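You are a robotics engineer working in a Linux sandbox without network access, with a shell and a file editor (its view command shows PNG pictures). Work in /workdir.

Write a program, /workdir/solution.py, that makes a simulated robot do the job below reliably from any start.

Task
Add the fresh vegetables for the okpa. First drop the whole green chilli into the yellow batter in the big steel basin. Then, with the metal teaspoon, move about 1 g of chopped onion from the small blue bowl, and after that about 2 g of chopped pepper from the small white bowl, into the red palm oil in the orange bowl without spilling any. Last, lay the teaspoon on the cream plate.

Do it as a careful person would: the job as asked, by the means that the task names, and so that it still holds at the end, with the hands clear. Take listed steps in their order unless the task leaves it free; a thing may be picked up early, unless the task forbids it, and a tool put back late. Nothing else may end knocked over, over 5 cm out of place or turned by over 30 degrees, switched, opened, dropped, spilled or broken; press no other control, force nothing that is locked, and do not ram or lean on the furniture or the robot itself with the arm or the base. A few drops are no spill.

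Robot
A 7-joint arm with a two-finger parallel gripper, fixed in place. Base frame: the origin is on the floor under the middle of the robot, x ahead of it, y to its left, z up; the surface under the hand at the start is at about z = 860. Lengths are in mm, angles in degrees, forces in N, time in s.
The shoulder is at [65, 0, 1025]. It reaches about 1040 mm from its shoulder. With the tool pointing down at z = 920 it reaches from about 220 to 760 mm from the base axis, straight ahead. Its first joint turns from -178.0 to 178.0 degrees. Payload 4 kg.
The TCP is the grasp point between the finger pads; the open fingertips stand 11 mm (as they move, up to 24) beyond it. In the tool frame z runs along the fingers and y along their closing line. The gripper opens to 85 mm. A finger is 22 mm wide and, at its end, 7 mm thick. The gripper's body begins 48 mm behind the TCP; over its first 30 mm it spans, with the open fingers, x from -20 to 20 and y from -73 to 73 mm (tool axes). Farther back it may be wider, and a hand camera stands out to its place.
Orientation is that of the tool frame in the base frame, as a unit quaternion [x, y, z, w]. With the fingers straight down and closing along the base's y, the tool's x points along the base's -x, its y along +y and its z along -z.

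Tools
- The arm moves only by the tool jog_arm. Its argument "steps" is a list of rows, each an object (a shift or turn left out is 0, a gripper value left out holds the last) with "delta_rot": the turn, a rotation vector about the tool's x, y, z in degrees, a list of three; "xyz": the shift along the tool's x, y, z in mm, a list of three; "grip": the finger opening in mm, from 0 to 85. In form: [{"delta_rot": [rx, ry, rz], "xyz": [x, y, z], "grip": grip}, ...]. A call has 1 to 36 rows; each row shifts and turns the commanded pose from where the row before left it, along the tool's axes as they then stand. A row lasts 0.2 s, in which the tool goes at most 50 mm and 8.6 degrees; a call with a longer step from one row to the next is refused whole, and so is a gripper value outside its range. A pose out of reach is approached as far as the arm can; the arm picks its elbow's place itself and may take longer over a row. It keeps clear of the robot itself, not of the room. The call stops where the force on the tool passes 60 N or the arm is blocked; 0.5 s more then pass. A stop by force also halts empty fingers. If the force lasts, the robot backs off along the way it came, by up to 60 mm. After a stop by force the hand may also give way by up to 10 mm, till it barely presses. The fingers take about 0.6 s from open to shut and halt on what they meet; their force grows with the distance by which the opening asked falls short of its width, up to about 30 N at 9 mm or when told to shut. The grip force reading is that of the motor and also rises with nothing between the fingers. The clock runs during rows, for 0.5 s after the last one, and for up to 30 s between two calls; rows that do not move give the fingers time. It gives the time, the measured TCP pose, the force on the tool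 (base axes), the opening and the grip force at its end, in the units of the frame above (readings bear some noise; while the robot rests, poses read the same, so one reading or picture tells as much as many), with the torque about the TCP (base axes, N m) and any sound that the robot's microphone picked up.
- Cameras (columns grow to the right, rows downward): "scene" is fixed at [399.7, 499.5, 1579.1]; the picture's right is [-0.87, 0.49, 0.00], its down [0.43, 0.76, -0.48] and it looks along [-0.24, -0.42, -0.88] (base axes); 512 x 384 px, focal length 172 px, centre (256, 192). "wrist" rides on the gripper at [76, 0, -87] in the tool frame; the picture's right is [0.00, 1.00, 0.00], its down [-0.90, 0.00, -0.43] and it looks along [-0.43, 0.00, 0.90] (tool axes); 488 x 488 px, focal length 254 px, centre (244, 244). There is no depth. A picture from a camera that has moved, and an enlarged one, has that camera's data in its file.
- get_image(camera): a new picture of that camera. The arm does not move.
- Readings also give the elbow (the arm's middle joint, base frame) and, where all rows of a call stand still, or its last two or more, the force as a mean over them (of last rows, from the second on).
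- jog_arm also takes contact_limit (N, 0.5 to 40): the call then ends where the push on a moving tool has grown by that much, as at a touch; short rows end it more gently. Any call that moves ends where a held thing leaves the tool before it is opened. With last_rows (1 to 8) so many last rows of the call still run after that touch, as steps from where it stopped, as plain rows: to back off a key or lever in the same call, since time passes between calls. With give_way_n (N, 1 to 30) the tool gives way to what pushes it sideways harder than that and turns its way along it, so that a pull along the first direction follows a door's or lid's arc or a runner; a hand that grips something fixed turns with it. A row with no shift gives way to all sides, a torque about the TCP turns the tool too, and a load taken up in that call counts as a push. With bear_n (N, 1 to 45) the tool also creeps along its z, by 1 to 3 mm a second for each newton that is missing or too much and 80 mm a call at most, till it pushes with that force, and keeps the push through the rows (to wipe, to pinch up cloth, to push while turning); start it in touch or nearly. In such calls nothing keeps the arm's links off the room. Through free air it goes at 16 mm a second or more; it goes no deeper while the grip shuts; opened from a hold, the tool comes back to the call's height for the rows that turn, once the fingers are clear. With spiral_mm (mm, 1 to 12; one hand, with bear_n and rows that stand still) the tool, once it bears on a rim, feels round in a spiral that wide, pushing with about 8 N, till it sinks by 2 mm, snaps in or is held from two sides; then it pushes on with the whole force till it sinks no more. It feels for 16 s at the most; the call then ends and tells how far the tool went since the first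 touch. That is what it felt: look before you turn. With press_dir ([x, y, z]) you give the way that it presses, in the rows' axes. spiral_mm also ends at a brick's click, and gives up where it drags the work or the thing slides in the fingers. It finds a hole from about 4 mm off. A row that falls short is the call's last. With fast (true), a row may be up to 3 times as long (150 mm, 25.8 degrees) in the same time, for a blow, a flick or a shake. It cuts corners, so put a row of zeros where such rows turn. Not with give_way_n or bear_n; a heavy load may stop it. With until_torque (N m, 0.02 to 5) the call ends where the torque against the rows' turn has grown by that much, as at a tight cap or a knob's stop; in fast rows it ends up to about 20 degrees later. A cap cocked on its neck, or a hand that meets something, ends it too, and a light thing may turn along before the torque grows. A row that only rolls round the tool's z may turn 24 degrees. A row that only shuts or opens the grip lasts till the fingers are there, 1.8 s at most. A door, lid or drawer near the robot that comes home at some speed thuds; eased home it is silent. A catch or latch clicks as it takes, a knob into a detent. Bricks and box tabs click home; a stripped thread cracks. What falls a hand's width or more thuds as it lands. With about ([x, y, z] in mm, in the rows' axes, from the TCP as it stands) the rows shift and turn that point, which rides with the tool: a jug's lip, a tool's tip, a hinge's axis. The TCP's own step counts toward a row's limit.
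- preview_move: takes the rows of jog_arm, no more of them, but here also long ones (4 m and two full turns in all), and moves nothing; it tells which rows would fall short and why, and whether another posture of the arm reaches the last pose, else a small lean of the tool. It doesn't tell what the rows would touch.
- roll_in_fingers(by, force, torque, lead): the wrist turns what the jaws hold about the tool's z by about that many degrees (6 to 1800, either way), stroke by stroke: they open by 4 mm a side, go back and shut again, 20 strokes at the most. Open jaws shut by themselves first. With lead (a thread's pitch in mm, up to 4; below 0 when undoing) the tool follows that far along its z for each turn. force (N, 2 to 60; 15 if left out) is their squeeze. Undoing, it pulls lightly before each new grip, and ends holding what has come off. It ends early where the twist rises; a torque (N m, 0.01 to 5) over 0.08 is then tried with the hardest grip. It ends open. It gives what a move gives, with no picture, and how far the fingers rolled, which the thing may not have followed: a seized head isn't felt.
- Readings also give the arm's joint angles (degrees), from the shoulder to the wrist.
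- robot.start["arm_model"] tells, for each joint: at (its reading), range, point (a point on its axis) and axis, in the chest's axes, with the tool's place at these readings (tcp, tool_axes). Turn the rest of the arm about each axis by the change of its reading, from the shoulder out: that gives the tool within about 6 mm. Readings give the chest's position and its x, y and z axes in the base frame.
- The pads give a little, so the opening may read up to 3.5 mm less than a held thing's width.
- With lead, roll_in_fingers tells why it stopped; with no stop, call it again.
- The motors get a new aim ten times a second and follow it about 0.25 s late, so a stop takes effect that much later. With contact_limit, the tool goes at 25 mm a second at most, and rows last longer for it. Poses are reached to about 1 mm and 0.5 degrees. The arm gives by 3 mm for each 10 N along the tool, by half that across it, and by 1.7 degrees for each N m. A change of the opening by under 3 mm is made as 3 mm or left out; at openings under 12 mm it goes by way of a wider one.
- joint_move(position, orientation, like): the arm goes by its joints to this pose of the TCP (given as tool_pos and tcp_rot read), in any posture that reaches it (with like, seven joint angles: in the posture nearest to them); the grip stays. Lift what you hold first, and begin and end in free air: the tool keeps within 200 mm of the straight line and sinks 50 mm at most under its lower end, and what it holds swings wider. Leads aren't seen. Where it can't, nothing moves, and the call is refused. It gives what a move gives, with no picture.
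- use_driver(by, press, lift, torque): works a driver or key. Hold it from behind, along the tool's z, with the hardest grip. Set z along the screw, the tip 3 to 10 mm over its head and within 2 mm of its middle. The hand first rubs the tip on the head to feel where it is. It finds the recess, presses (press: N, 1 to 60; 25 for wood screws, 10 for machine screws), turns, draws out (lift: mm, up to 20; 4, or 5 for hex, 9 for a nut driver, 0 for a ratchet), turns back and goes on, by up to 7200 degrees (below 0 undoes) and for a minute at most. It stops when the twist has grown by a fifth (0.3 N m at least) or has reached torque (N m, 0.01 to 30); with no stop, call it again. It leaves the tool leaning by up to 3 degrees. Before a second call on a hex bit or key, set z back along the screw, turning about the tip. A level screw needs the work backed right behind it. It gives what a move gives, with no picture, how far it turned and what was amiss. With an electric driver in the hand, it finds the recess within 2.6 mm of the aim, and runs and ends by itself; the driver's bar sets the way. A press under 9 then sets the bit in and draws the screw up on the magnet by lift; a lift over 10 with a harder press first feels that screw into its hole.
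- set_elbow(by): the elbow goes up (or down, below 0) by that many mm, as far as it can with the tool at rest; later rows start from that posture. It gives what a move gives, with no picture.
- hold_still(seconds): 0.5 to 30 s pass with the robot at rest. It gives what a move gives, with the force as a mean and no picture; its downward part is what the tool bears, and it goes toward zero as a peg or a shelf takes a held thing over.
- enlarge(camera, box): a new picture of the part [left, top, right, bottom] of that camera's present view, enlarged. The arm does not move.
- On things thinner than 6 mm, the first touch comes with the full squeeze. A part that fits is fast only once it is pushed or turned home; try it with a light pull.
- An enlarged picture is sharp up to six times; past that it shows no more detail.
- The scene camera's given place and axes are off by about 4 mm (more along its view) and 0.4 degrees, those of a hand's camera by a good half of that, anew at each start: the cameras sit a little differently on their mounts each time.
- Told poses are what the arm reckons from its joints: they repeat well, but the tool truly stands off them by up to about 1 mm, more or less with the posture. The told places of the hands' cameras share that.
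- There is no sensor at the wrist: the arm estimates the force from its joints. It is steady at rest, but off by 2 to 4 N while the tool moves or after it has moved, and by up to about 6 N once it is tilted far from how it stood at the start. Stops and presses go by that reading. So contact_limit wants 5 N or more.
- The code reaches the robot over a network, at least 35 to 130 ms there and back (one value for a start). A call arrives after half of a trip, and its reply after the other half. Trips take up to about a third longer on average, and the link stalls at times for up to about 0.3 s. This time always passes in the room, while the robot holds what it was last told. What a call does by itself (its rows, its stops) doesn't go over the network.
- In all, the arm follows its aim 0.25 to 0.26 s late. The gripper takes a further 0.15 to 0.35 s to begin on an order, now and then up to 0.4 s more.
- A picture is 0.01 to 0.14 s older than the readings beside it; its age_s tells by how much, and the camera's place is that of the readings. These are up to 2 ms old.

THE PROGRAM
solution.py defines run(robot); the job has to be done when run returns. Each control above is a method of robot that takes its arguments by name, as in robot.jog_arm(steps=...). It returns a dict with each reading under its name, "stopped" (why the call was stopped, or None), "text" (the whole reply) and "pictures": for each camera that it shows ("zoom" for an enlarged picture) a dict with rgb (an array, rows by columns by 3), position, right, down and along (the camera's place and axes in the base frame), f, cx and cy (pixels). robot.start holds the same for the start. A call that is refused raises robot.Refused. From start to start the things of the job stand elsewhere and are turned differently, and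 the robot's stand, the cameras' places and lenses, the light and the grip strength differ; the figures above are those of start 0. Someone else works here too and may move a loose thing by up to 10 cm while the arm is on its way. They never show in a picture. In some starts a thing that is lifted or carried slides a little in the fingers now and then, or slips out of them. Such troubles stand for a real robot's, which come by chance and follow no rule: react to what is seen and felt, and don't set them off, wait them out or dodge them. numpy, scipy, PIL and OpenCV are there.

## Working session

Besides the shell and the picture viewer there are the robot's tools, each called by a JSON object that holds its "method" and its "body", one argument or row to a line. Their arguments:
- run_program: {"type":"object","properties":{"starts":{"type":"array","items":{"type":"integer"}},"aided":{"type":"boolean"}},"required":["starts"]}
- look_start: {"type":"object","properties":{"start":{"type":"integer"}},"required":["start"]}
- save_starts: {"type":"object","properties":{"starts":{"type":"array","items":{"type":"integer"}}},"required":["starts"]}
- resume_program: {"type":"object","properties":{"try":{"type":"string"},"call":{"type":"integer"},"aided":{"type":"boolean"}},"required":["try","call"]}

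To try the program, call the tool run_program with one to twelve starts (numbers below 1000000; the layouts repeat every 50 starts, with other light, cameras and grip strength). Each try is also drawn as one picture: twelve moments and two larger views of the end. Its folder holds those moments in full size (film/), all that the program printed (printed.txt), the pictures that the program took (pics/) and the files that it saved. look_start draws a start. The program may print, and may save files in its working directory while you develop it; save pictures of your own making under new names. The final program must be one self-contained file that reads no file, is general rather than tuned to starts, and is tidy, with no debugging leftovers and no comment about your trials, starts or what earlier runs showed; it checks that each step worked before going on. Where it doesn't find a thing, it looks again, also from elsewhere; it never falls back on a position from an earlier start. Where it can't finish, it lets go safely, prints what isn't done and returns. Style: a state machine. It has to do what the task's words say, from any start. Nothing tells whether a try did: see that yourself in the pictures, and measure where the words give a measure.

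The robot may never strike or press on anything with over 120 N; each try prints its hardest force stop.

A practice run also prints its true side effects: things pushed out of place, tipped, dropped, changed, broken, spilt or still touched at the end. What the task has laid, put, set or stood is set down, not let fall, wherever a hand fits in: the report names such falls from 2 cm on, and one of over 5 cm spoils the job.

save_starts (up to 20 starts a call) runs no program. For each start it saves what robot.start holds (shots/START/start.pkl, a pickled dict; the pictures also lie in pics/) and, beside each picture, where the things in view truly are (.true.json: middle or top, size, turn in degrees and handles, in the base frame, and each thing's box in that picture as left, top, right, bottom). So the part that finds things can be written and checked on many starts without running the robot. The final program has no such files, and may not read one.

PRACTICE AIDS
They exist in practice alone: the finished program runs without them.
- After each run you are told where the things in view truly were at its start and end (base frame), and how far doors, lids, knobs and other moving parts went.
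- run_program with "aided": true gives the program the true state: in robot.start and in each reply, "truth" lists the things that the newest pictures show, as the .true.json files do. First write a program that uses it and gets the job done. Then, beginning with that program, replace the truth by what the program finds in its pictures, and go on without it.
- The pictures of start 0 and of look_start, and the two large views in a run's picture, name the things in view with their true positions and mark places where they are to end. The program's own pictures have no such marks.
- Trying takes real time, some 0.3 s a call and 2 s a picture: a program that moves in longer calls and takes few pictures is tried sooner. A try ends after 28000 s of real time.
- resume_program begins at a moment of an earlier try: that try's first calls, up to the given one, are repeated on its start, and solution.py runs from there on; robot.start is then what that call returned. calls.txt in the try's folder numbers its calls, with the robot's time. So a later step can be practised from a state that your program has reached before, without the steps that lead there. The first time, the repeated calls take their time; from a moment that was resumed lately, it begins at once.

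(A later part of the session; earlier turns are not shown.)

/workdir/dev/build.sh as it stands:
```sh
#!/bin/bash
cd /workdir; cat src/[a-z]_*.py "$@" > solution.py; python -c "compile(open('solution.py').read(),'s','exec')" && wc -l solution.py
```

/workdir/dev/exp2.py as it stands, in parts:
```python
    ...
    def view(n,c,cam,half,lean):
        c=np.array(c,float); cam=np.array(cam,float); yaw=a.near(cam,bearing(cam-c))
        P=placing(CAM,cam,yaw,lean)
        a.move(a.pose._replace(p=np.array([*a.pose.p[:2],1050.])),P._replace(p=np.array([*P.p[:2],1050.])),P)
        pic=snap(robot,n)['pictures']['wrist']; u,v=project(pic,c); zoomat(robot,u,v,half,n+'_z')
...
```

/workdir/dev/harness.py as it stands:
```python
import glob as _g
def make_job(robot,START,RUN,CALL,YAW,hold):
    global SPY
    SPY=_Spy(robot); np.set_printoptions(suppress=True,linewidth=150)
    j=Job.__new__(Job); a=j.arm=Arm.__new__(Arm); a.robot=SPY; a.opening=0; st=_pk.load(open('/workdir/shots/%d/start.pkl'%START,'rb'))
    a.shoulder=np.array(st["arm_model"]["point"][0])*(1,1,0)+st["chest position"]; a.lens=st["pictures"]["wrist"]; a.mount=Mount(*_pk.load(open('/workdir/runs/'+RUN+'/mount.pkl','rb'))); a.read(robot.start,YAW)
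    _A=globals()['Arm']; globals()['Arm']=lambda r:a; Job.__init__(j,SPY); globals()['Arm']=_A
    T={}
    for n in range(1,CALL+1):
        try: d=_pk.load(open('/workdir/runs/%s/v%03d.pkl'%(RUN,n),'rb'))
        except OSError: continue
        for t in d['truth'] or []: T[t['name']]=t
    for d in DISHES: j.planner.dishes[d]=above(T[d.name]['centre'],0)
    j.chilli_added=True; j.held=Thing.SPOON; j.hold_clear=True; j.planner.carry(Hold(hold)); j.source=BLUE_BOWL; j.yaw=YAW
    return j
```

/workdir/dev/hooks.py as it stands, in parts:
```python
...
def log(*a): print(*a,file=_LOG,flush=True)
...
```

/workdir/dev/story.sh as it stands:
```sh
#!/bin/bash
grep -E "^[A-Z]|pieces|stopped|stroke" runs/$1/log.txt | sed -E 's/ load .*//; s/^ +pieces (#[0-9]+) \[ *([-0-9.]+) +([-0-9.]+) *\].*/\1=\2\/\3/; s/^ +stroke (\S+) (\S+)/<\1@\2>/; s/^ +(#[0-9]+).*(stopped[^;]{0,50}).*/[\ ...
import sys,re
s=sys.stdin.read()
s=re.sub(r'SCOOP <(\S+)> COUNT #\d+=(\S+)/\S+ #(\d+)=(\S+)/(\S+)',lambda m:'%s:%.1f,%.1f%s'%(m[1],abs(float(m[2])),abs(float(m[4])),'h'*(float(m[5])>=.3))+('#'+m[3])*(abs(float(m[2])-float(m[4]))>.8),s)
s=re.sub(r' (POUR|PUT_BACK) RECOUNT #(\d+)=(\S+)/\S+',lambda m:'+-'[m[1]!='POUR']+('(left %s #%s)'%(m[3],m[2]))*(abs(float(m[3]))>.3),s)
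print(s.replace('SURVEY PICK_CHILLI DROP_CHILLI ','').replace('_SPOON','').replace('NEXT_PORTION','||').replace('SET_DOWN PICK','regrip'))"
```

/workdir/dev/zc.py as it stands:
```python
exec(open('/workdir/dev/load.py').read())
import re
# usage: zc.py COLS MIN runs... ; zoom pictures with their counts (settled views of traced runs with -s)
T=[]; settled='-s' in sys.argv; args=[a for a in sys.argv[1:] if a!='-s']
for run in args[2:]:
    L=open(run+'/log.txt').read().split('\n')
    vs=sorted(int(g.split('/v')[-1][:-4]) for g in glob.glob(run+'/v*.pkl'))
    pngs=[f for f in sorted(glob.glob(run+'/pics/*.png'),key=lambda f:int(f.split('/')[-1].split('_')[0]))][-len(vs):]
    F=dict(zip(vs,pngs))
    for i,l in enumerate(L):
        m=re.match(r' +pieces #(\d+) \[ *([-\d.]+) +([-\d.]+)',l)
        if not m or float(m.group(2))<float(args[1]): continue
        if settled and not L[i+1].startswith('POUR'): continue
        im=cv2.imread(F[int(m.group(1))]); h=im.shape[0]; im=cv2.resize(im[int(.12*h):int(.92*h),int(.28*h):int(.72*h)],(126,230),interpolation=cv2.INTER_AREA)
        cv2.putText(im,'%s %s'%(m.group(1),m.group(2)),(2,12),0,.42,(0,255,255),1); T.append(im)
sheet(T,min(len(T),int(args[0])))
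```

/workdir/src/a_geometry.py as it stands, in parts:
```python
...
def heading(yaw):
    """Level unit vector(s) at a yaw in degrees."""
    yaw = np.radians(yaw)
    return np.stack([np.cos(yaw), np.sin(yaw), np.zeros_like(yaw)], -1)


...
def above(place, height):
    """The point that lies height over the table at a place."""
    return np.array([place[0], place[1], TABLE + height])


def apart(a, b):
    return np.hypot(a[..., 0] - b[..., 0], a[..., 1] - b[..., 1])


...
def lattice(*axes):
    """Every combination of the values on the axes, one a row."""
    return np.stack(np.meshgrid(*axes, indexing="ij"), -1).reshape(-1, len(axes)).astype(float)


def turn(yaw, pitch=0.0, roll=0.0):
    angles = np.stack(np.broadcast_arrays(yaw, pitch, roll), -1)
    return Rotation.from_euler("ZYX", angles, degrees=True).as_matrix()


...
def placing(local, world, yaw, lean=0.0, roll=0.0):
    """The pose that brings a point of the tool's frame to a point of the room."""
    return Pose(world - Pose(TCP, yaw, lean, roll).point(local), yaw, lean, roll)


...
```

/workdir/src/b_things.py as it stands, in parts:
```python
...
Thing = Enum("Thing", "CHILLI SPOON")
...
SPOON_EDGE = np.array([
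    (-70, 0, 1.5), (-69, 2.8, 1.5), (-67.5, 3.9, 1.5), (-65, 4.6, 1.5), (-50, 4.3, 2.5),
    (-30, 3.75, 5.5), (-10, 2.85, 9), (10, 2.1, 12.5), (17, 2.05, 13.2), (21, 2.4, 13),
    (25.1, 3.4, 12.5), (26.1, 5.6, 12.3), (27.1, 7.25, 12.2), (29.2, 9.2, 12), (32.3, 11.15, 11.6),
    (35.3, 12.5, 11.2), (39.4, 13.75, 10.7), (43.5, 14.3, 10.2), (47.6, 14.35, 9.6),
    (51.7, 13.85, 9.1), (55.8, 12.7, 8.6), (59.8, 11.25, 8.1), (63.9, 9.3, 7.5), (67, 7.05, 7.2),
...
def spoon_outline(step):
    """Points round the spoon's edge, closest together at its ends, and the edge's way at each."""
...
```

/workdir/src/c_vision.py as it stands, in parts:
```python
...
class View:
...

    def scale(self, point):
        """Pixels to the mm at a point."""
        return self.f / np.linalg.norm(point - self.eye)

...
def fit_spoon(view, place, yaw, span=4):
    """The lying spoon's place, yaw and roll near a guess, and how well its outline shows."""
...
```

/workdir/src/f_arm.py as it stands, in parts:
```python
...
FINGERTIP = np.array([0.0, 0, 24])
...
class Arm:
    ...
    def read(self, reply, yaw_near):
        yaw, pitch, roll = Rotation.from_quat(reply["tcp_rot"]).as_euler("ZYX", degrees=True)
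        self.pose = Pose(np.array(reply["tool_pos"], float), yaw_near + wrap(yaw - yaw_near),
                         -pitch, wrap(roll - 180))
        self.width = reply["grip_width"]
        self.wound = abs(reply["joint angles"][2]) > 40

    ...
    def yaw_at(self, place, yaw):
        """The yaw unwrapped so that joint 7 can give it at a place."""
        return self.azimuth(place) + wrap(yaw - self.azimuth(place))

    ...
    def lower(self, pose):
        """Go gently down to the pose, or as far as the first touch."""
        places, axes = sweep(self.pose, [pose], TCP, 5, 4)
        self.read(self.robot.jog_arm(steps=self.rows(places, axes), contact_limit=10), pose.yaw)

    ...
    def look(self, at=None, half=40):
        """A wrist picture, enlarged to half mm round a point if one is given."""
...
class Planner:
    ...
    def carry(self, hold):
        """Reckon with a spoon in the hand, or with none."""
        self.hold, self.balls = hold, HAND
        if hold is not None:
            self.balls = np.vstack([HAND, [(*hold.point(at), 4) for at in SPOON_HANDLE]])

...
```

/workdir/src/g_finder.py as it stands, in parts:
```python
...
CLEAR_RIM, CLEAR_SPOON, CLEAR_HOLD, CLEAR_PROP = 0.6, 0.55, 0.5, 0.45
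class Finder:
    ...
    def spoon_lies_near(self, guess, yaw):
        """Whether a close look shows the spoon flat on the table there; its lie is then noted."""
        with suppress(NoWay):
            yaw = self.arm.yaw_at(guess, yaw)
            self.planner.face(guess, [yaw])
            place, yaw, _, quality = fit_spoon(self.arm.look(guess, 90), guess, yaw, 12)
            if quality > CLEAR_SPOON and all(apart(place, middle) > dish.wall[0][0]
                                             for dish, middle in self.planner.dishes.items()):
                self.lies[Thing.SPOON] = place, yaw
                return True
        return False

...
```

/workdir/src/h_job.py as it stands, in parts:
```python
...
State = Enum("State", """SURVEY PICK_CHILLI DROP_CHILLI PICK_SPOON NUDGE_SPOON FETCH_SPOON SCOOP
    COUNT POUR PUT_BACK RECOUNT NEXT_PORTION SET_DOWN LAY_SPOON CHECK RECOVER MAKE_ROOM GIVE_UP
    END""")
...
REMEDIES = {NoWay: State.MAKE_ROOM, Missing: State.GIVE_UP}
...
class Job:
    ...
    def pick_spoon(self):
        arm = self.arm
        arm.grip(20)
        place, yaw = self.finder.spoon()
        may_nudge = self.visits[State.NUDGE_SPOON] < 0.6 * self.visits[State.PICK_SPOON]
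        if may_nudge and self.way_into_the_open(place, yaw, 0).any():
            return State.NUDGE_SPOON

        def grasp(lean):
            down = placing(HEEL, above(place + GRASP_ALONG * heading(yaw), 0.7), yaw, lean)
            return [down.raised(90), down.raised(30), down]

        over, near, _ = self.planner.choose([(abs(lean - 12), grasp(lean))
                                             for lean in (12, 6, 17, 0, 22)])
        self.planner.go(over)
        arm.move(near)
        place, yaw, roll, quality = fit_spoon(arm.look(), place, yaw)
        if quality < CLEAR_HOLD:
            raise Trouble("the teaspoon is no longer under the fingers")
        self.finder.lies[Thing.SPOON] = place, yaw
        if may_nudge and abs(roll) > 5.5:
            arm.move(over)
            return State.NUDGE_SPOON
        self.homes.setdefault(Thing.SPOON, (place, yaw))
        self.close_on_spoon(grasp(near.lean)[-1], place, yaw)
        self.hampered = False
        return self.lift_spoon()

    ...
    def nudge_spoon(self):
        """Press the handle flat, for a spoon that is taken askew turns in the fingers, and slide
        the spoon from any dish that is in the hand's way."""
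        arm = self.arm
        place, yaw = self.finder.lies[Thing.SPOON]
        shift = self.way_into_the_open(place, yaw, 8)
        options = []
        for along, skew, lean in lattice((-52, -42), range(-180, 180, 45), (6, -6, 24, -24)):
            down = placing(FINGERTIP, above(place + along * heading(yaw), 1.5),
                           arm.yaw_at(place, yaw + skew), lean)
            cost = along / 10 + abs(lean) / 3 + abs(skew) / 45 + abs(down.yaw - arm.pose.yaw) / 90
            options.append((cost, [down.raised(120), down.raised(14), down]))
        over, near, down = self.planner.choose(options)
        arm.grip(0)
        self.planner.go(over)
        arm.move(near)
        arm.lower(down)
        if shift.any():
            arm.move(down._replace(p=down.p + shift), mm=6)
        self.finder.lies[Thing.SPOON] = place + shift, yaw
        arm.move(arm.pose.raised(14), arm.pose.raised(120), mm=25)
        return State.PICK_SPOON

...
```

```bash
cd /workdir; for s in 66 68; do grep -E "^[A-Z]|fit_spoon|fit_hold" runs/103_start$s/log.txt | awk '/^SCOOP/{if(n)print "--";n=0} /^(PICK_SP|NUDGE|FETCH)/{n=1} n' | grep -vE "q0\.[0-4]" | cut -c1-90 | sed 's/ load.*//' | tr '\n' '|' | sed 's/  */ /g; s/fit_spoon//g'; echo; done
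```

```text
PICK_SPOON|  r-2 q0.78 err [-0. 0.3 -7. ] tilt 0|RECOVER|PICK_SPOON|  r-7 q0.59 err [-0.2 -0. -7. ] tilt 13|  r8 q0.54 err [169. 68.2 -7. ] tilt 13|  r-8 q0.67 err [-0.5 0.3 -7. ] tilt 13|  r-13 q0.56 err [-0.4 -0.8 -7. ] tilt 13|  r-11 q0.70 err [ 0.4 -0.5 -7. ] tilt 13|  r-9 q0.72 err [ 0.6 -1.3 -7. ] tilt 13|NUDGE_SPOON|PICK_SPOON|  r-1 q0.73 err [ 0.2 0.5 -7. ] tilt 0|  r-13 q0.68 err [-1.2 -0.9 -7. ] tilt 0|NUDGE_SPOON|PICK_SPOON|  r-2 q0.75 err [ 0.6 -0. -7. ] tilt 0|  r-6 q0.68 err [-0.1 -0.3 -7. ] tilt 0|NUDGE_SPOON|PICK_SPOON|  r1 q0.77 err [ 0.1 0.2 -7. ] tilt 5|  r7 q0.70 err [ 0.3 0.6 -7. ] tilt 5| fit_hold #123 [56 1 28 12 0 3] q0.67 depth 17 | err [ 2 0 -1] pitch 1/3|--|
PICK_SPOON|  r-1 q0.74 err [-0.8 -0.3 -7. ] tilt 0|  r-2 q0.61 err [-0.5 -0.1 -7. ] tilt 0|RECOVER|FETCH_SPOON|  r2 q0.74 err [-1.7 -0.8 -7. ] tilt 5|PICK_SPOON|  r2 q0.73 err [-1.6 -0.9 -7. ] tilt 5|  r1 q0.59 err [-0.5 -0.1 -7. ] tilt 5| fit_hold #72 [54 0 30 12 0 2] q0.73 depth 19 | err [0 0 0] pitch 0/4|--|PICK_SPOON|  r4 q0.73 err [-0.8 -0.5 -7. ] tilt 5|  r2 q0.63 err [-0.9 0.5 -7. ] tilt 5| fit_hold #156 [54 0 29 13 0 2] q0.73 depth 18 | err [ 0 -1 -1] pitch 1/5|--|PICK_SPOON|  r3 q0.74 err [-0.4 -0.7 -7. ] tilt 5|  r1 q0.66 err [-0.6 0.2 -7. ] tilt 5|RECOVER|FETCH_SPOON|  r2 q0.74 err [-1.2 -0. -7. ] tilt 5|PICK_SPOON|  r2 q0.75 err [-1.4 -0.2 -7. ] tilt 5|RECOVER|PICK_SPOON|  r7 q0.59 err [-1.6 -2.2 -7. ] tilt 18|  r11 q0.70 err [-2. -1.5 -7. ] tilt 18|  r11 q0.70 err [-2. -1.5 -7. ] tilt 18|  r3 q0.63 err [ 0.1 -1. -7. ] tilt 18|  r-15 q0.51 err [189. 235.4 -7. ] tilt 18|  r5 q0.69 err [ 0.4 -0.6 -7. ] tilt 18|  r10 q0.72 err [-1.9 0.2 -7. ] tilt 18|  r8 q0.73 err [-0.6 0.9 -7. ] tilt 18|NUDGE_SPOON|PICK_SPOON|  r2 q0.74 err [-1.1 -0.5 -7. ] tilt 5|  r-10 q0.68 err [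 0.1 -1.8 -7. ] tilt 5|NUDGE_SPOON|PICK_SPOON|  r-1 q0.76 err [-1.1 -1.5 -7. ] tilt 0|  r-9 q0.68 err [-0.8 -2. -7. ] tilt 0|NUDGE_SPOON|PICK_SPOON|  r-1 q0.75 err [-1.3 -1.6 -7. ] tilt 0|  r-9 q0.66 err [-0.5 -2. -7. ] tilt 0|NUDGE_SPOON|PICK_SPOON|  r2 q0.75 err [-1.1 -0.6 -7. ] tilt 5|  r1 q0.68 err [ 0.1 0.5 -7. ] tilt 5| fit_hold #318 [54 -1 29 13 0 4] q0.67 depth 18 | err [ 1 0 -1] pitch 1/5|--|
```

```bash
cd /workdir; python - <<'E'
import glob,re,numpy as np
D=[]
for f in sorted(glob.glob('runs/*/log.txt')):
    if int(f[5:8])<45: continue
    L=[l for l in open(f).read().split('\n')]; st=''; far=None
    for i,l in enumerate(L[1:-1],1):
        if l[:1].isupper(): st=l.split()[0]; far=None
        if 'fit_spoon' in l and 'picture' in L[i-1] and 'picture' not in L[i-2] and 'fit_spoon' not in L[i+1] and 'err' in l and st=='PICK_SPOON':
            m=re.search(r'r([-0-9]+) q([-0-9.]+) err \[([^\]]*)\] tilt (\S+)',l); z=re.search(r'\[ *(-?\d+) +(-?\d+) +(\d+)\]',L[i-2])
            if not m or not z or float(m[2])<.5: continue
            if int(z[3])>1000: far=int(m[1])
            elif far is not None: D.append((far,int(m[1]),int(m[4])))
D=np.array(D); flat=D[D[:,2]<=5]; rol=D[D[:,2]>5]
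print(len(flat),len(rol)); print(rol.tolist())
for name,g in [('far',lambda d:abs(d[:,0])),('near',lambda d:abs(d[:,1])),('mean',lambda d:abs(d[:,0]+d[:,1])/2),('2:1',lambda d:abs(2*d[:,0]+d[:,1])/3)]:
    print(name,[(t,int((g(flat)>t).sum()),int((g(rol)<=t).sum())) for t in (3.5,4.5,5.5,6.5)])
E
```

```text
59 8
[[-11, -13, 13], [-11, -10, 13], [-3, -9, 13], [-10, -9, 13], [-10, -9, 13], [-11, -8, 13], [-11, -9, 13], [10, 8, 18]]
far [(3.5, 4, 1), (4.5, 1, 1), (5.5, 0, 1), (6.5, 0, 1)]
near [(3.5, 11, 0), (4.5, 10, 0), (5.5, 10, 0), (6.5, 9, 0)]
mean [(3.5, 10, 0), (4.5, 7, 0), (5.5, 3, 0), (6.5, 1, 1)]
2:1 [(3.5, 9, 0), (4.5, 2, 0), (5.5, 0, 1), (6.5, 0, 1)]
```

```bash
cd /workdir; python - <<'E'
p='src/h_job.py'; s=open(p).read()
s=s.replace('''        for along, skew, lean in lattice((-52, -42), range(-180, 180, 45), (6, -6, 24, -24)):
            down = placing(FINGERTIP, above(place + along * heading(yaw), 1.5),
                           arm.yaw_at(place, yaw + skew), lean)
''','''        for along, skew, lean in lattice((-52, -42, -25, -5, 15, 45), range(-180, 180, 45),
                                         (6, -6, 24, -24)):
            height = max(np.interp(along, SPOON_EDGE[:, 0], SPOON_EDGE[:, 2]) - 2.2, 1.5)
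            down = placing(FINGERTIP, above(place + along * heading(yaw), height),
                           arm.yaw_at(place, yaw + skew), lean)
''')
s=s.replace("cost = along / 10 + abs(lean) / 3","cost = along / 5 + abs(lean) / 3")
open(p,'w').write(s)
p='src/g_finder.py'; s=open(p).read()
s=s.replace('''            place, yaw, _, quality = fit_spoon(self.arm.look(guess, 90), guess, yaw, 12)
            if quality > CLEAR_SPOON and all(apart(place, middle) > dish.wall[0][0]
                                             for dish, middle in self.planner.dishes.items()):
''','''            view, dishes = self.arm.look(guess, 90), self.planner.dishes
            place, yaw, _, quality = fit_spoon(view, guess, yaw, 12)
            hidden = view.hides(place + spoon_outline(2)[0] @ turn(yaw).T, dishes).mean()
            if quality > CLEAR_SPOON * max(1 - hidden, 0.75) and all(
                    apart(place, middle) > dish.wall[0][0] for dish, middle in dishes.items()):
''')
open(p,'w').write(s)
p='src/c_vision.py'; s=open(p).read()
s=s.replace('''    def scale(self, point):
''','''    def hides(self, points, dishes):
        """Which of the points on the table lie behind the rim of a dish."""
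        rise = (self.eye - points) / (self.eye - points)[:, 2:]
        return np.any([apart(points + top * rise, place) < rim
                       for dish, place in dishes.items() for rim, top in dish.wall[-1:]], 0)

    def scale(self, point):
''')
open(p,'w').write(s)
E
dev/build.sh dev/hooks.py dev/trace.py
```

```text
1760 solution.py
```

{"method": "run_program", "body": {
  "starts": [67,64,71,72,73,74,75,76],
  "aided": true
}}

```text
start 67: the program ran to its end; ended at 587 s after 416 calls; force stops 0; side effects: none; picture: runs/108_start67/film.png
truly, at the start (base frame, mm): chilli pepper middle [533.0, -212.0, 866.0], turned -69.0 degrees; steel basin middle [707.0, -607.0, 910.0], turned -129.0 degrees; teaspoon middle [90.0, -433.0, 867.0], turned 121.0 degrees; blue bowl middle [260.0, -223.0, 884.0], turned 123.0 degrees; orange bowl middle [219.0, -559.0, 893.0], turned -135.0 degrees; white bowl middle [344.0, -396.0, 884.0], turned -136.0 degrees; cream plate middle [14.0, -622.0, 879.0], turned -135.0 degrees
truly, at the end (base frame, mm): steel basin middle [707.0, -607.0, 910.0], turned -129.0 degrees; teaspoon middle [15.0, -622.0, 877.0], turned -155.0 degrees; blue bowl middle [260.0, -223.0, 884.0], turned 123.0 degrees; orange bowl middle [219.0, -559.0, 893.0], turned -135.0 degrees; white bowl middle [345.0, -397.0, 884.0], turned -134.0 degrees; cream plate middle [15.0, -622.0, 879.0], turned -135.0 degrees; kettle lid middle [202.0, -854.0, 1004.0], turned 26.0 degrees; aluminium kettle middle [239.0, -836.0, 986.0], turned 26.0 degrees
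truly, parts that move: blender speed dial turns from 0 (shut) to 80 (open) degrees: 0 at the start, 0 to 0 on the way, 0 at the end
onion: about 1.01 g of 1 g in the oil
pepper: about 2.09 g of 2 g in the oil
Done.

start 64: the program ran to its end; ended at 768 s after 542 calls; force stops 0; side effects: none; picture: runs/108_start64/film.png
truly, at the start (base frame, mm): chilli pepper middle [384.0, 555.0, 866.0], turned -9.0 degrees; steel basin middle [594.0, 699.0, 910.0], turned 141.0 degrees; teaspoon middle [205.0, 321.0, 867.0], turned 164.0 degrees; blue bowl middle [227.0, 576.0, 884.0], turned 129.0 degrees; orange bowl middle [523.0, 255.0, 893.0], turned -45.0 degrees; white bowl middle [347.0, 369.0, 884.0], turned 33.0 degrees; cream plate middle [564.0, -56.0, 879.0], turned 45.0 degrees
truly, at the end (base frame, mm): steel basin middle [594.0, 699.0, 910.0], turned 141.0 degrees; teaspoon middle [564.0, -56.0, 876.0], turned -44.0 degrees; blue bowl middle [227.0, 576.0, 884.0], turned 130.0 degrees; orange bowl middle [523.0, 255.0, 893.0], turned -45.0 degrees; white bowl middle [347.0, 369.0, 884.0], turned 33.0 degrees; cream plate middle [564.0, -56.0, 879.0], turned 45.0 degrees; kettle lid middle [819.0, 238.0, 1004.0], turned 116.0 degrees; pink spoon middle [789.0, -194.0, 867.0], turned -45.0 degrees
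truly, parts that move: top counter drawer slides from 0 (shut) to 475 (open) mm: 0 at the start, 0 to 0 on the way, 0 at the end
PICK_SPOON: the teaspoon is no longer under the fingers
PICK_SPOON: stopped in row 6: the held thing left the tool; the commanded pose is now the measured one
onion: about 1.01 g of 1 g in the oil
pepper: about 2.09 g of 2 g in the oil
Done.

start 71: the program ran to its end; ended at 410 s after 273 calls; force stops 0; side effects: none; picture: runs/108_start71/film.png
truly, at the start (base frame, mm): chilli pepper middle [627.0, 102.0, 866.0], turned -144.0 degrees; steel basin middle [836.0, -56.0, 910.0], turned -91.0 degrees; teaspoon middle [353.0, 42.0, 867.0], turned 82.0 degrees; blue bowl middle [486.0, 268.0, 884.0], turned 2.0 degrees; orange bowl middle [500.0, -240.0, 893.0], turned -90.0 degrees; white bowl middle [486.0, -50.0, 884.0], turned 98.0 degrees; cream plate middle [331.0, -488.0, 879.0], turned 81.0 degrees; wooden stirring stick middle [380.0, 430.0, 866.0], turned -90.0 degrees; okpa tin middle [560.0, 520.0, 891.0], turned -90.0 degrees; small green bowl middle [700.0, 310.0, 878.0], turned -90.0 degrees; wrapped seasoning cube middle [685.0, 395.0, 865.0], turned -78.0 degrees; top counter drawer middle [476.0, 333.0, 728.0], slid to 0.0 (shut 0.0, open 475.0)
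truly, at the end (base frame, mm): steel basin middle [836.0, -56.0, 910.0], turned -91.0 degrees; teaspoon middle [331.0, -488.0, 876.0], turned -99.0 degrees; blue bowl middle [486.0, 268.0, 884.0], turned 2.0 degrees; orange bowl middle [500.0, -240.0, 893.0], turned -90.0 degrees; white bowl middle [486.0, -50.0, 884.0], turned 99.0 degrees; cream plate middle [331.0, -488.0, 879.0], turned 81.0 degrees; kettle lid middle [697.0, -461.0, 1004.0], turned 71.0 degrees; pink spoon middle [370.0, -745.0, 867.0], turned -90.0 degrees; aluminium kettle middle [710.0, -422.0, 986.0], turned 71.0 degrees
truly, parts that move: top counter drawer slides from 0 (shut) to 475 (open) mm: 0 at the start, 0 to 0 on the way, 0 at the end; second counter drawer slides from 0 (shut) to 475 (open) mm: 0 at the start, 0 to 0 on the way, 0 at the end
onion: about 1.01 g of 1 g in the oil
pepper: about 1.97 g of 2 g in the oil
Done.

start 72: the program ran to its end; ended at 433 s after 318 calls; force stops 0; side effects: none; picture: runs/108_start72/film.png
truly, at the start (base frame, mm): chilli pepper middle [394.0, 684.0, 866.0], turned -168.0 degrees; steel basin middle [637.0, 597.0, 910.0], turned -45.0 degrees; teaspoon middle [274.0, 299.0, 867.0], turned 83.0 degrees; blue bowl middle [226.0, 467.0, 884.0], turned 83.0 degrees; orange bowl middle [559.0, 290.0, 893.0], turned -45.0 degrees; white bowl middle [407.0, 403.0, 884.0], turned -131.0 degrees; cream plate middle [645.0, -44.0, 879.0], turned 37.0 degrees
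truly, at the end (base frame, mm): steel basin middle [637.0, 597.0, 910.0], turned -45.0 degrees; teaspoon middle [646.0, -44.0, 876.0], turned -54.0 degrees; blue bowl middle [227.0, 469.0, 884.0], turned 82.0 degrees; orange bowl middle [559.0, 290.0, 893.0], turned -45.0 degrees; white bowl middle [407.0, 404.0, 884.0], turned -131.0 degrees; cream plate middle [645.0, -44.0, 879.0], turned 37.0 degrees; pink spoon middle [824.0, -159.0, 867.0], turned -45.0 degrees; kettle lid middle [854.0, 273.0, 1004.0], turned 116.0 degrees; aluminium kettle middle [836.0, 310.0, 986.0], turned 116.0 degrees
truly, parts that move: top counter drawer slides from 0 (shut) to 475 (open) mm: 0 at the start, 0 to 0 on the way, 0 at the end
PICK_SPOON: stopped in row 4: the held thing left the tool; the commanded pose is now the measured one
onion: about 1.01 g of 1 g in the oil
pepper: about 1.97 g of 2 g in the oil
Done.

start 73: the program ran to its end; ended at 473 s after 313 calls; force stops 0; side effects: none; picture: runs/108_start73/film.png
truly, at the start (base frame, mm): chilli pepper middle [305.0, 654.0, 866.0], turned 6.0 degrees; steel basin middle [615.0, 676.0, 910.0], turned 46.0 degrees; teaspoon middle [284.0, 232.0, 867.0], turned -43.0 degrees; blue bowl middle [250.0, 549.0, 884.0], turned 35.0 degrees; orange bowl middle [523.0, 255.0, 893.0], turned -45.0 degrees; white bowl middle [348.0, 354.0, 884.0], turned 22.0 degrees; cream plate middle [603.0, -61.0, 879.0], turned 50.0 degrees
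truly, at the end (base frame, mm): steel basin middle [615.0, 676.0, 910.0], turned 46.0 degrees; teaspoon middle [604.0, -60.0, 876.0], turned -63.0 degrees; blue bowl middle [251.0, 549.0, 884.0], turned 35.0 degrees; orange bowl middle [523.0, 255.0, 893.0], turned -45.0 degrees; white bowl middle [348.0, 354.0, 884.0], turned 22.0 degrees; cream plate middle [603.0, -61.0, 879.0], turned 50.0 degrees; kettle lid middle [819.0, 238.0, 1004.0], turned 116.0 degrees; pink spoon middle [789.0, -194.0, 867.0], turned -45.0 degrees; aluminium kettle middle [801.0, 275.0, 986.0], turned 116.0 degrees
truly, parts that move: top counter drawer slides from 0 (shut) to 475 (open) mm: 0 at the start, 0 to 0 on the way, 0 at the end
PICK_SPOON: the teaspoon is no longer under the fingers
onion: about 1.01 g of 1 g in the oil
pepper: about 2.09 g of 2 g in the oil
Done.

start 74: the program ran to its end; ended at 640 s after 446 calls; force stops 0; side effects: none; picture: runs/108_start74/film.png
truly, at the start (base frame, mm): chilli pepper middle [288.0, 504.0, 866.0], turned -72.0 degrees; steel basin middle [612.0, 685.0, 910.0], turned 139.0 degrees; teaspoon middle [447.0, 19.0, 867.0], turned -7.0 degrees; blue bowl middle [193.0, 299.0, 884.0], turned -113.0 degrees; orange bowl middle [559.0, 219.0, 893.0], turned -45.0 degrees; white bowl middle [431.0, 409.0, 884.0], turned 80.0 degrees; cream plate middle [607.0, -80.0, 879.0], turned -43.0 degrees
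truly, at the end (base frame, mm): steel basin middle [612.0, 685.0, 910.0], turned 139.0 degrees; teaspoon middle [605.0, -80.0, 878.0], turned -8.0 degrees; blue bowl middle [193.0, 299.0, 884.0], turned -113.0 degrees; orange bowl middle [559.0, 219.0, 893.0], turned -45.0 degrees; white bowl middle [431.0, 409.0, 884.0], turned 80.0 degrees; cream plate middle [607.0, -80.0, 879.0], turned -43.0 degrees; pink spoon middle [824.0, -230.0, 867.0], turned -45.0 degrees; kettle lid middle [854.0, 203.0, 1004.0], turned 116.0 degrees
truly, parts that move: left counter cupboard door turns from 0 (shut) to 108 (open) degrees: 0 at the start, 0 to 0 on the way, 0 at the end
LAY_SPOON: no clear way was found
PICK_SPOON: the teaspoon is no longer under the fingers
onion: about 1.01 g of 1 g in the oil
pepper: about 2.09 g of 2 g in the oil
Done.

start 75: the program ran to its end; ended at 724 s after 531 calls; force stops 0; side effects: none; picture: runs/108_start75/film.png
truly, at the start (base frame, mm): chilli pepper middle [194.0, 633.0, 866.0], turned 144.0 degrees; steel basin middle [601.0, 561.0, 910.0], turned -45.0 degrees; teaspoon middle [298.0, 268.0, 867.0], turned 49.0 degrees; blue bowl middle [187.0, 403.0, 884.0], turned 134.0 degrees; orange bowl middle [374.0, 151.0, 893.0], turned -42.0 degrees; white bowl middle [285.0, 497.0, 884.0], turned 38.0 degrees; cream plate middle [570.0, -21.0, 879.0], turned 139.0 degrees
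truly, at the end (base frame, mm): steel basin middle [601.0, 561.0, 910.0], turned -45.0 degrees; teaspoon middle [570.0, -21.0, 877.0], turned 159.0 degrees; blue bowl middle [187.0, 403.0, 884.0], turned 134.0 degrees; orange bowl middle [374.0, 151.0, 893.0], turned -42.0 degrees; white bowl middle [285.0, 497.0, 884.0], turned 38.0 degrees; cream plate middle [570.0, -21.0, 879.0], turned 139.0 degrees; pink spoon middle [789.0, -194.0, 867.0], turned -45.0 degrees; kettle lid middle [819.0, 238.0, 1004.0], turned 116.0 degrees
PICK_SPOON: stopped in row 4: the held thing left the tool; the commanded pose is now the measured one
onion: about 1.01 g of 1 g in the oil
pepper: about 2.09 g of 2 g in the oil
Done.

start 76: the program ran to its end; ended at 650 s after 450 calls; force stops 0; side effects: none; picture: runs/108_start76/film.png
truly, at the start (base frame, mm): chilli pepper middle [466.0, 276.0, 866.0], turned 141.0 degrees; steel basin middle [811.0, 10.0, 910.0], turned -79.0 degrees; teaspoon middle [296.0, -68.0, 867.0], turned -137.0 degrees; blue bowl middle [354.0, 96.0, 884.0], turned -34.0 degrees; orange bowl middle [500.0, -240.0, 893.0], turned -90.0 degrees; white bowl middle [531.0, -52.0, 884.0], turned 80.0 degrees; cream plate middle [363.0, -494.0, 879.0], turned -177.0 degrees; wooden stirring stick middle [380.0, 430.0, 866.0], turned -90.0 degrees; okpa tin middle [560.0, 520.0, 891.0], turned -90.0 degrees; small green bowl middle [700.0, 310.0, 878.0], turned -90.0 degrees; top counter drawer middle [476.0, 333.0, 728.0], slid to 0.0 (shut 0.0, open 475.0); wrapped seasoning cube middle [685.0, 395.0, 865.0], turned -78.0 degrees
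truly, at the end (base frame, mm): steel basin middle [811.0, 10.0, 910.0], turned -79.0 degrees; teaspoon middle [363.0, -494.0, 878.0], turned -99.0 degrees; blue bowl middle [354.0, 96.0, 884.0], turned -34.0 degrees; orange bowl middle [500.0, -240.0, 893.0], turned -90.0 degrees; white bowl middle [532.0, -52.0, 884.0], turned 81.0 degrees; cream plate middle [363.0, -493.0, 879.0], turned -177.0 degrees; kettle lid middle [697.0, -461.0, 1004.0], turned 71.0 degrees; aluminium kettle middle [710.0, -422.0, 986.0], turned 71.0 degrees; pink spoon middle [370.0, -745.0, 867.0], turned -90.0 degrees
truly, parts that move: top counter drawer slides from 0 (shut) to 475 (open) mm: 0 at the start, 0 to 0 on the way, 0 at the end; second counter drawer slides from 0 (shut) to 475 (open) mm: 0 at the start, 0 to 0 on the way, 0 at the end; third counter drawer slides from 0 (shut) to 475 (open) mm: 0 at the start, 0 to 0 on the way, 0 at the end; left counter cupboard door turns from 0 (shut) to 108 (open) degrees: 0 at the start, 0 to 0 on the way, 0 at the end
PICK_SPOON: the teaspoon is no longer under the fingers
SCOOP: stopped in row 9: the held thing left the tool; the commanded pose is now the measured one
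FETCH_SPOON: stopped in row 7: the held thing left the tool; the commanded pose is now the measured one
onion: about 1.01 g of 1 g in the oil
pepper: about 2.09 g of 2 g in the oil
Done.
```

```bash
cd /workdir; for s in 67 64 71 72 73 74 75 76; do echo -n "$s: "; dev/story.sh 108_start$s | sed 's/stopped in row [0-9]*: the held thing left the tool/slip/g'; done; cat > dev/res14.py <<'E'
def run(robot):
    j=make_job(robot,17,'103_start67',49,120,[54,0,30,12,0,0]); j.held=None; j.planner.carry(None); j.arm.opening=20
    j.finder.lies[Thing.SPOON]=np.array([90,-433,860.]),121
    st=State.RECOVER
    while st is not State.SCOOP and st is not State.GIVE_UP:
        try: st=getattr(j,st.name.lower())()
        except Trouble as t: print(t); st=REMEDIES.get(type(t),State.RECOVER)
        j.visits[st]+=1; print(st.name,j.finder.lies[Thing.SPOON][0].round(),end='; ')
        if sum(j.visits.values())>14: break
E
dev/build.sh dev/hooks.py dev/harness.py dev/res14.py
```

```text
67: PICK 24@-158:0.9,1.0+ 23@-118:2.7,2.9+ 24@2:0.3,0.0 24@42:1.9,2.0+ 26@-98:3.0,3.1- 26@62:0.0,0.0 25@22:0.0,0.2 25@-138:0.1,0.0 23@-98:0.0,0.0 24@-168:0.0,0.0 23@2:0.3,0.0 23@62:1.0,1.0+ || 24@-154:2.0,2.0+ 23@-114:2.3,2.8h- 23@-74:2.0,2.0+ 23@-34:6.8,7.0- 23@16:4.2,4.2+ 20@-14:3.0,3.0+ 18@-134:2.6,2.0+ 18@-94:4.6,4.3+ || LAY CHECK 
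64: PICK 24@164:2.2,2.9h-(left 1.27 #74)- 24@14:3.8,3.0+ regrip RECOVER PICK 23@-26:2.9,3.0+ SCOOP regrip [#188 slip] RECOVER FETCH PICK NUDGE PICK 26@144:1.9,2.0h- 24@134:1.0,1.0+ || regrip 24@172:3.2,2.1#292+ 24@-48:1.5,1.8h- 23@-8:3.0,3.0h- regrip 23@122:4.2,4.1+ 23@22:2.9,2.8+ 23@82:4.0,4.3+ SCOOP regrip 21@-68:0.0,0.0 18@-28:2.9,3.0h- 18@102:0.9,1.0+ regrip 19@72:2.8,3.0+ || LAY CHECK 
71: PICK 24@82:1.8,2.1h- 23@122:2.0,2.0+ 24@-78:0.9,1.1+ 23@-38:4.1,3.8+ || 24@-97:1.0,1.0+ 23@-57:1.1,1.0+ 23@-127:3.0,3.0+ 23@23:2.0,2.0+ 23@63:1.9,2.0+ 21@-37:4.2,4.2+ 18@-77:3.0,3.0+ || LAY CHECK 
72: PICK 24@100:0.9,1.0+ 24@-40:4.6,5.2+ 27@0:1.0,0.9h- 27@41:2.0,2.2- SCOOP regrip 27@140:1.0,1.0+ || 24@-51:2.2,2.0+ 23@-11:6.5,6.3+ 23@29:4.0,3.9+ regrip [#253 slip] RECOVER FETCH PICK NUDGE PICK 23@99:4.2,4.0+ || LAY CHECK 
73: PICK RECOVER PICK 24@-29:1.9,2.0+ 23@11:3.8,4.1h- 24@131:2.8,3.0h- 23@171:1.0,0.0#148 18@151:3.0,2.9+ 22@-9:1.9,2.1+ || 24@-49:1.0,1.1+ 23@-9:2.0,2.0+ 23@31:5.4,5.2+ 23@71:2.9,3.1+ 23@111:3.5,4.0+ 25@-69:2.2,2.0+ || LAY CHECK 
74: PICK 24@-4:0.9,1.0+ 23@-54:3.0,3.0+ 24@116:1.9,2.0+ 27@156:1.0,1.0+ || 24@-52:2.0,2.0+ 23@-12:1.9,2.0h- 24@98:3.1,3.1+ 23@138:3.0,2.9+ 18@-32:4.2,5.6#218+ 18@118:1.9,2.0h- 16@148:3.8,4.1+ || LAY MAKE_ROOM RECOVER regrip NUDGE PICK RECOVER PICK NUDGE PICK NUDGE PICK NUDGE PICK NUDGE PICK LAY CHECK 
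75: PICK NUDGE PICK 24@32:1.0,1.2+ 23@-37:0.9,1.0+ 23@-7:3.7,4.0h- 23@113:0.0,0.0 23@153:1.0,1.0+ 23@183:0.9,1.0+ 18@13:1.0,1.0+ regrip 22@133:0.9,1.0+ 25@-47:0.0,0.0 23@-17:0.9,1.0 POUR+ || regrip 24@16:1.0,1.0+ 23@-44:2.1,2.0+ 22@-14:4.1,4.2+ regrip 23@116:1.9,2.0+ 23@156:3.6,2.8+ 18@136:3.5,3.0+ 26@86:4.7,4.3- regrip [#464 slip] RECOVER FETCH PICK NUDGE PICK 25@176:1.9,2.0+ || LAY CHECK 
76: PICK RECOVER PICK NUDGE PICK 24@-92:2.2,2.0+ SCOOP 23@-52:3.0,3.0+ 25@68:1.9,2.0+ || 24@44:2.1,2.0+ 24@-86:2.2,2.1+ regrip 23@-126:3.4,3.2+ 23@-46:3.2,3.2+ SCOOP 21@24:2.3,2.0+ SCOOP <18@-106> [#289 slip] RECOVER FETCH [#311 slip] RECOVER FETCH- regrip 23@114:3.0,3.0+ 25@-26:3.4,3.1- 24@-66:3.0,3.0- 21@24:2.3,2.0+ || LAY CHECK 
1745 solution.py
```

{"method": "resume_program", "body": {
  "try": "103_start67",
  "call": 49,
  "aided": true
}}

```text
start 67: the program ran to its end; ended at 151 s after 292 calls; force stops 0; side effects: none; picture: runs/109_start67/film.png
truly, at the start (base frame, mm): chilli pepper middle [533.0, -212.0, 866.0], turned -69.0 degrees; steel basin middle [707.0, -607.0, 910.0], turned -129.0 degrees; teaspoon middle [90.0, -433.0, 867.0], turned 121.0 degrees; blue bowl middle [260.0, -223.0, 884.0], turned 123.0 degrees; orange bowl middle [219.0, -559.0, 893.0], turned -135.0 degrees; white bowl middle [344.0, -396.0, 884.0], turned -136.0 degrees; cream plate middle [14.0, -622.0, 879.0], turned -135.0 degrees
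truly, at the end (base frame, mm): steel basin middle [707.0, -607.0, 910.0], turned -129.0 degrees; teaspoon middle [106.0, -515.0, 867.0], turned 123.0 degrees; blue bowl middle [260.0, -223.0, 884.0], turned 123.0 degrees; orange bowl middle [219.0, -559.0, 893.0], turned -135.0 degrees; white bowl middle [344.0, -396.0, 884.0], turned -136.0 degrees; cream plate middle [14.0, -622.0, 879.0], turned -135.0 degrees; wooden stirring stick middle [608.0, 0.0, 866.0], turned -135.0 degrees
truly, parts that move: top counter drawer slides from 0 (shut) to 475 (open) mm: 0 at the start, 0 to 0 on the way, 0 at the end; second counter drawer slides from 0 (shut) to 475 (open) mm: 0 at the start, 0 to 0 on the way, 0 at the end; left counter cupboard door turns from 0 (shut) to 108 (open) degrees: 0 at the start, 0 to 0 on the way, 0 at the end
PICK_SPOON [  90. -433.  860.]; the teaspoon was not found
GIVE_UP [  90. -433.  860.];
```

```bash
cd /workdir; grep -c . runs/109_start67/log.txt; head -30 runs/109_start67/log.txt | cut -c1-140; grep -c "preview short" runs/109_start67/log.txt
```

```text
285
  #1 picture
  #3 t78.7 rows 2 [  96 -444  918] 120 12 0 F [0 1 1] w 26.4 j [ -64   35   30 -145]  
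  #4 t80.2 rows 4 [  96 -444  947] 120 12 0 F [ 0  0 -1] w 26.4 j [ -63   33   31 -145]  
  #5 t82.0 rows 5 [  96 -444 1040] 120 12 0 F [4 0 0] w 26.4 j [ -64   29   32 -146]  
  #6 t83.4 rows 2 [  96 -444 1040] 120 12 0 F [4 1 1] w 20.4 j [ -64   29   32 -146]  
  #7 preview short
  #8 preview short
  #9 preview short
  #10 preview short
  #11 preview short
  #12 preview short
  #13 preview short
  #14 preview short
  #15 preview short
  #16 preview short
  #17 preview short
  #18 preview short
  #19 preview short
  #20 preview short
  #21 preview short
  #22 preview short
  #23 preview short
  #24 preview short
  #25 preview short
  #26 preview short
  #27 preview short
  #28 preview short
  #29 preview short
  #30 preview short
  #31 preview short
260
```

```bash
cd /workdir; sed -i "s/49,120,/49,-240,/" dev/res14.py; dev/build.sh dev/hooks.py dev/harness.py dev/res14.py
```

```text
1745 solution.py
```

{"method": "resume_program", "body": {
  "try": "103_start67",
  "call": 49,
  "aided": true
}}

```text
start 67: the program ran to its end; ended at 143 s after 54 calls; force stops 0; side effects: teaspoon is still touched; picture: runs/110_start67/film.png
truly, at the start (base frame, mm): chilli pepper middle [533.0, -212.0, 866.0], turned -69.0 degrees; steel basin middle [707.0, -607.0, 910.0], turned -129.0 degrees; teaspoon middle [90.0, -433.0, 867.0], turned 121.0 degrees; blue bowl middle [260.0, -223.0, 884.0], turned 123.0 degrees; orange bowl middle [219.0, -559.0, 893.0], turned -135.0 degrees; white bowl middle [344.0, -396.0, 884.0], turned -136.0 degrees; cream plate middle [14.0, -622.0, 879.0], turned -135.0 degrees
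truly, at the end (base frame, mm): steel basin middle [707.0, -607.0, 910.0], turned -129.0 degrees; teaspoon middle [58.0, -474.0, 988.0], turned 121.0 degrees; blue bowl middle [260.0, -223.0, 884.0], turned 123.0 degrees; orange bowl middle [219.0, -559.0, 893.0], turned -135.0 degrees; white bowl middle [344.0, -396.0, 884.0], turned -136.0 degrees; cream plate middle [14.0, -622.0, 879.0], turned -135.0 degrees; kettle lid middle [202.0, -854.0, 1004.0], turned 26.0 degrees; aluminium kettle middle [239.0, -836.0, 986.0], turned 26.0 degrees
PICK_SPOON [  90. -433.  860.]; NUDGE_SPOON [ 109. -517.  860.]; PICK_SPOON [  61. -477.  860.]; NUDGE_SPOON [  59. -475.  860.]; PICK_SPOON [  59. -475.  860.]; SCOOP [  58. -474.  860.];
```

```bash
cd /workdir; python dev/zc.py -s 12 3.4 runs/108_start* runs/103_start6[25689] runs/103_start70
```

```text
(no output)
```

View /workdir/dev/m.png

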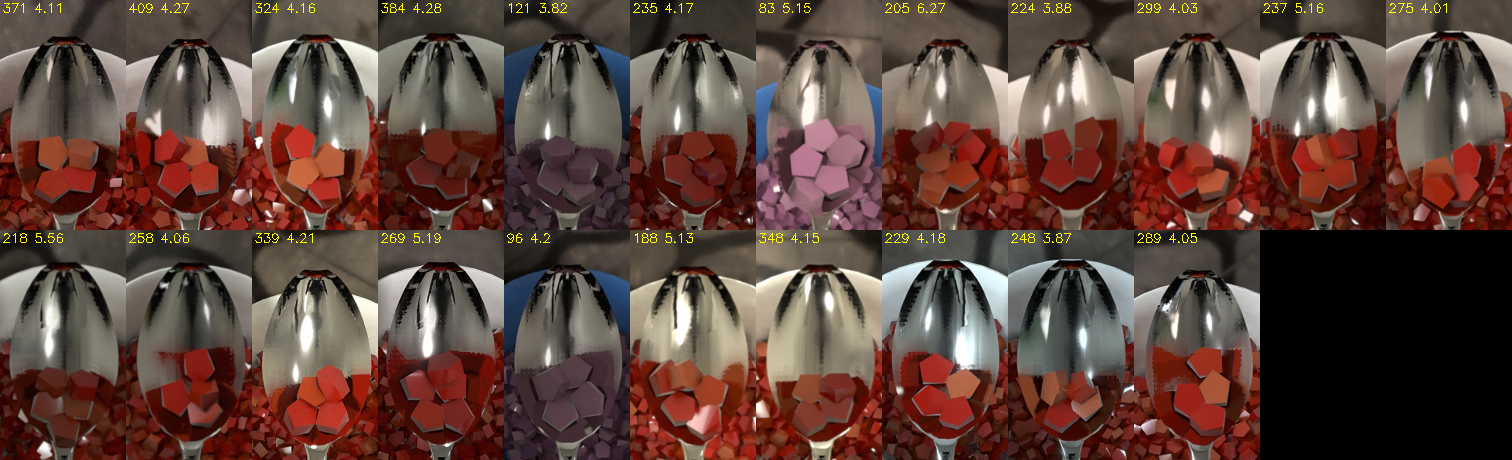

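```bash
cd /workdir; dev/build.sh dev/hooks.py dev/trace.py
```

```text
1760 solution.py
```

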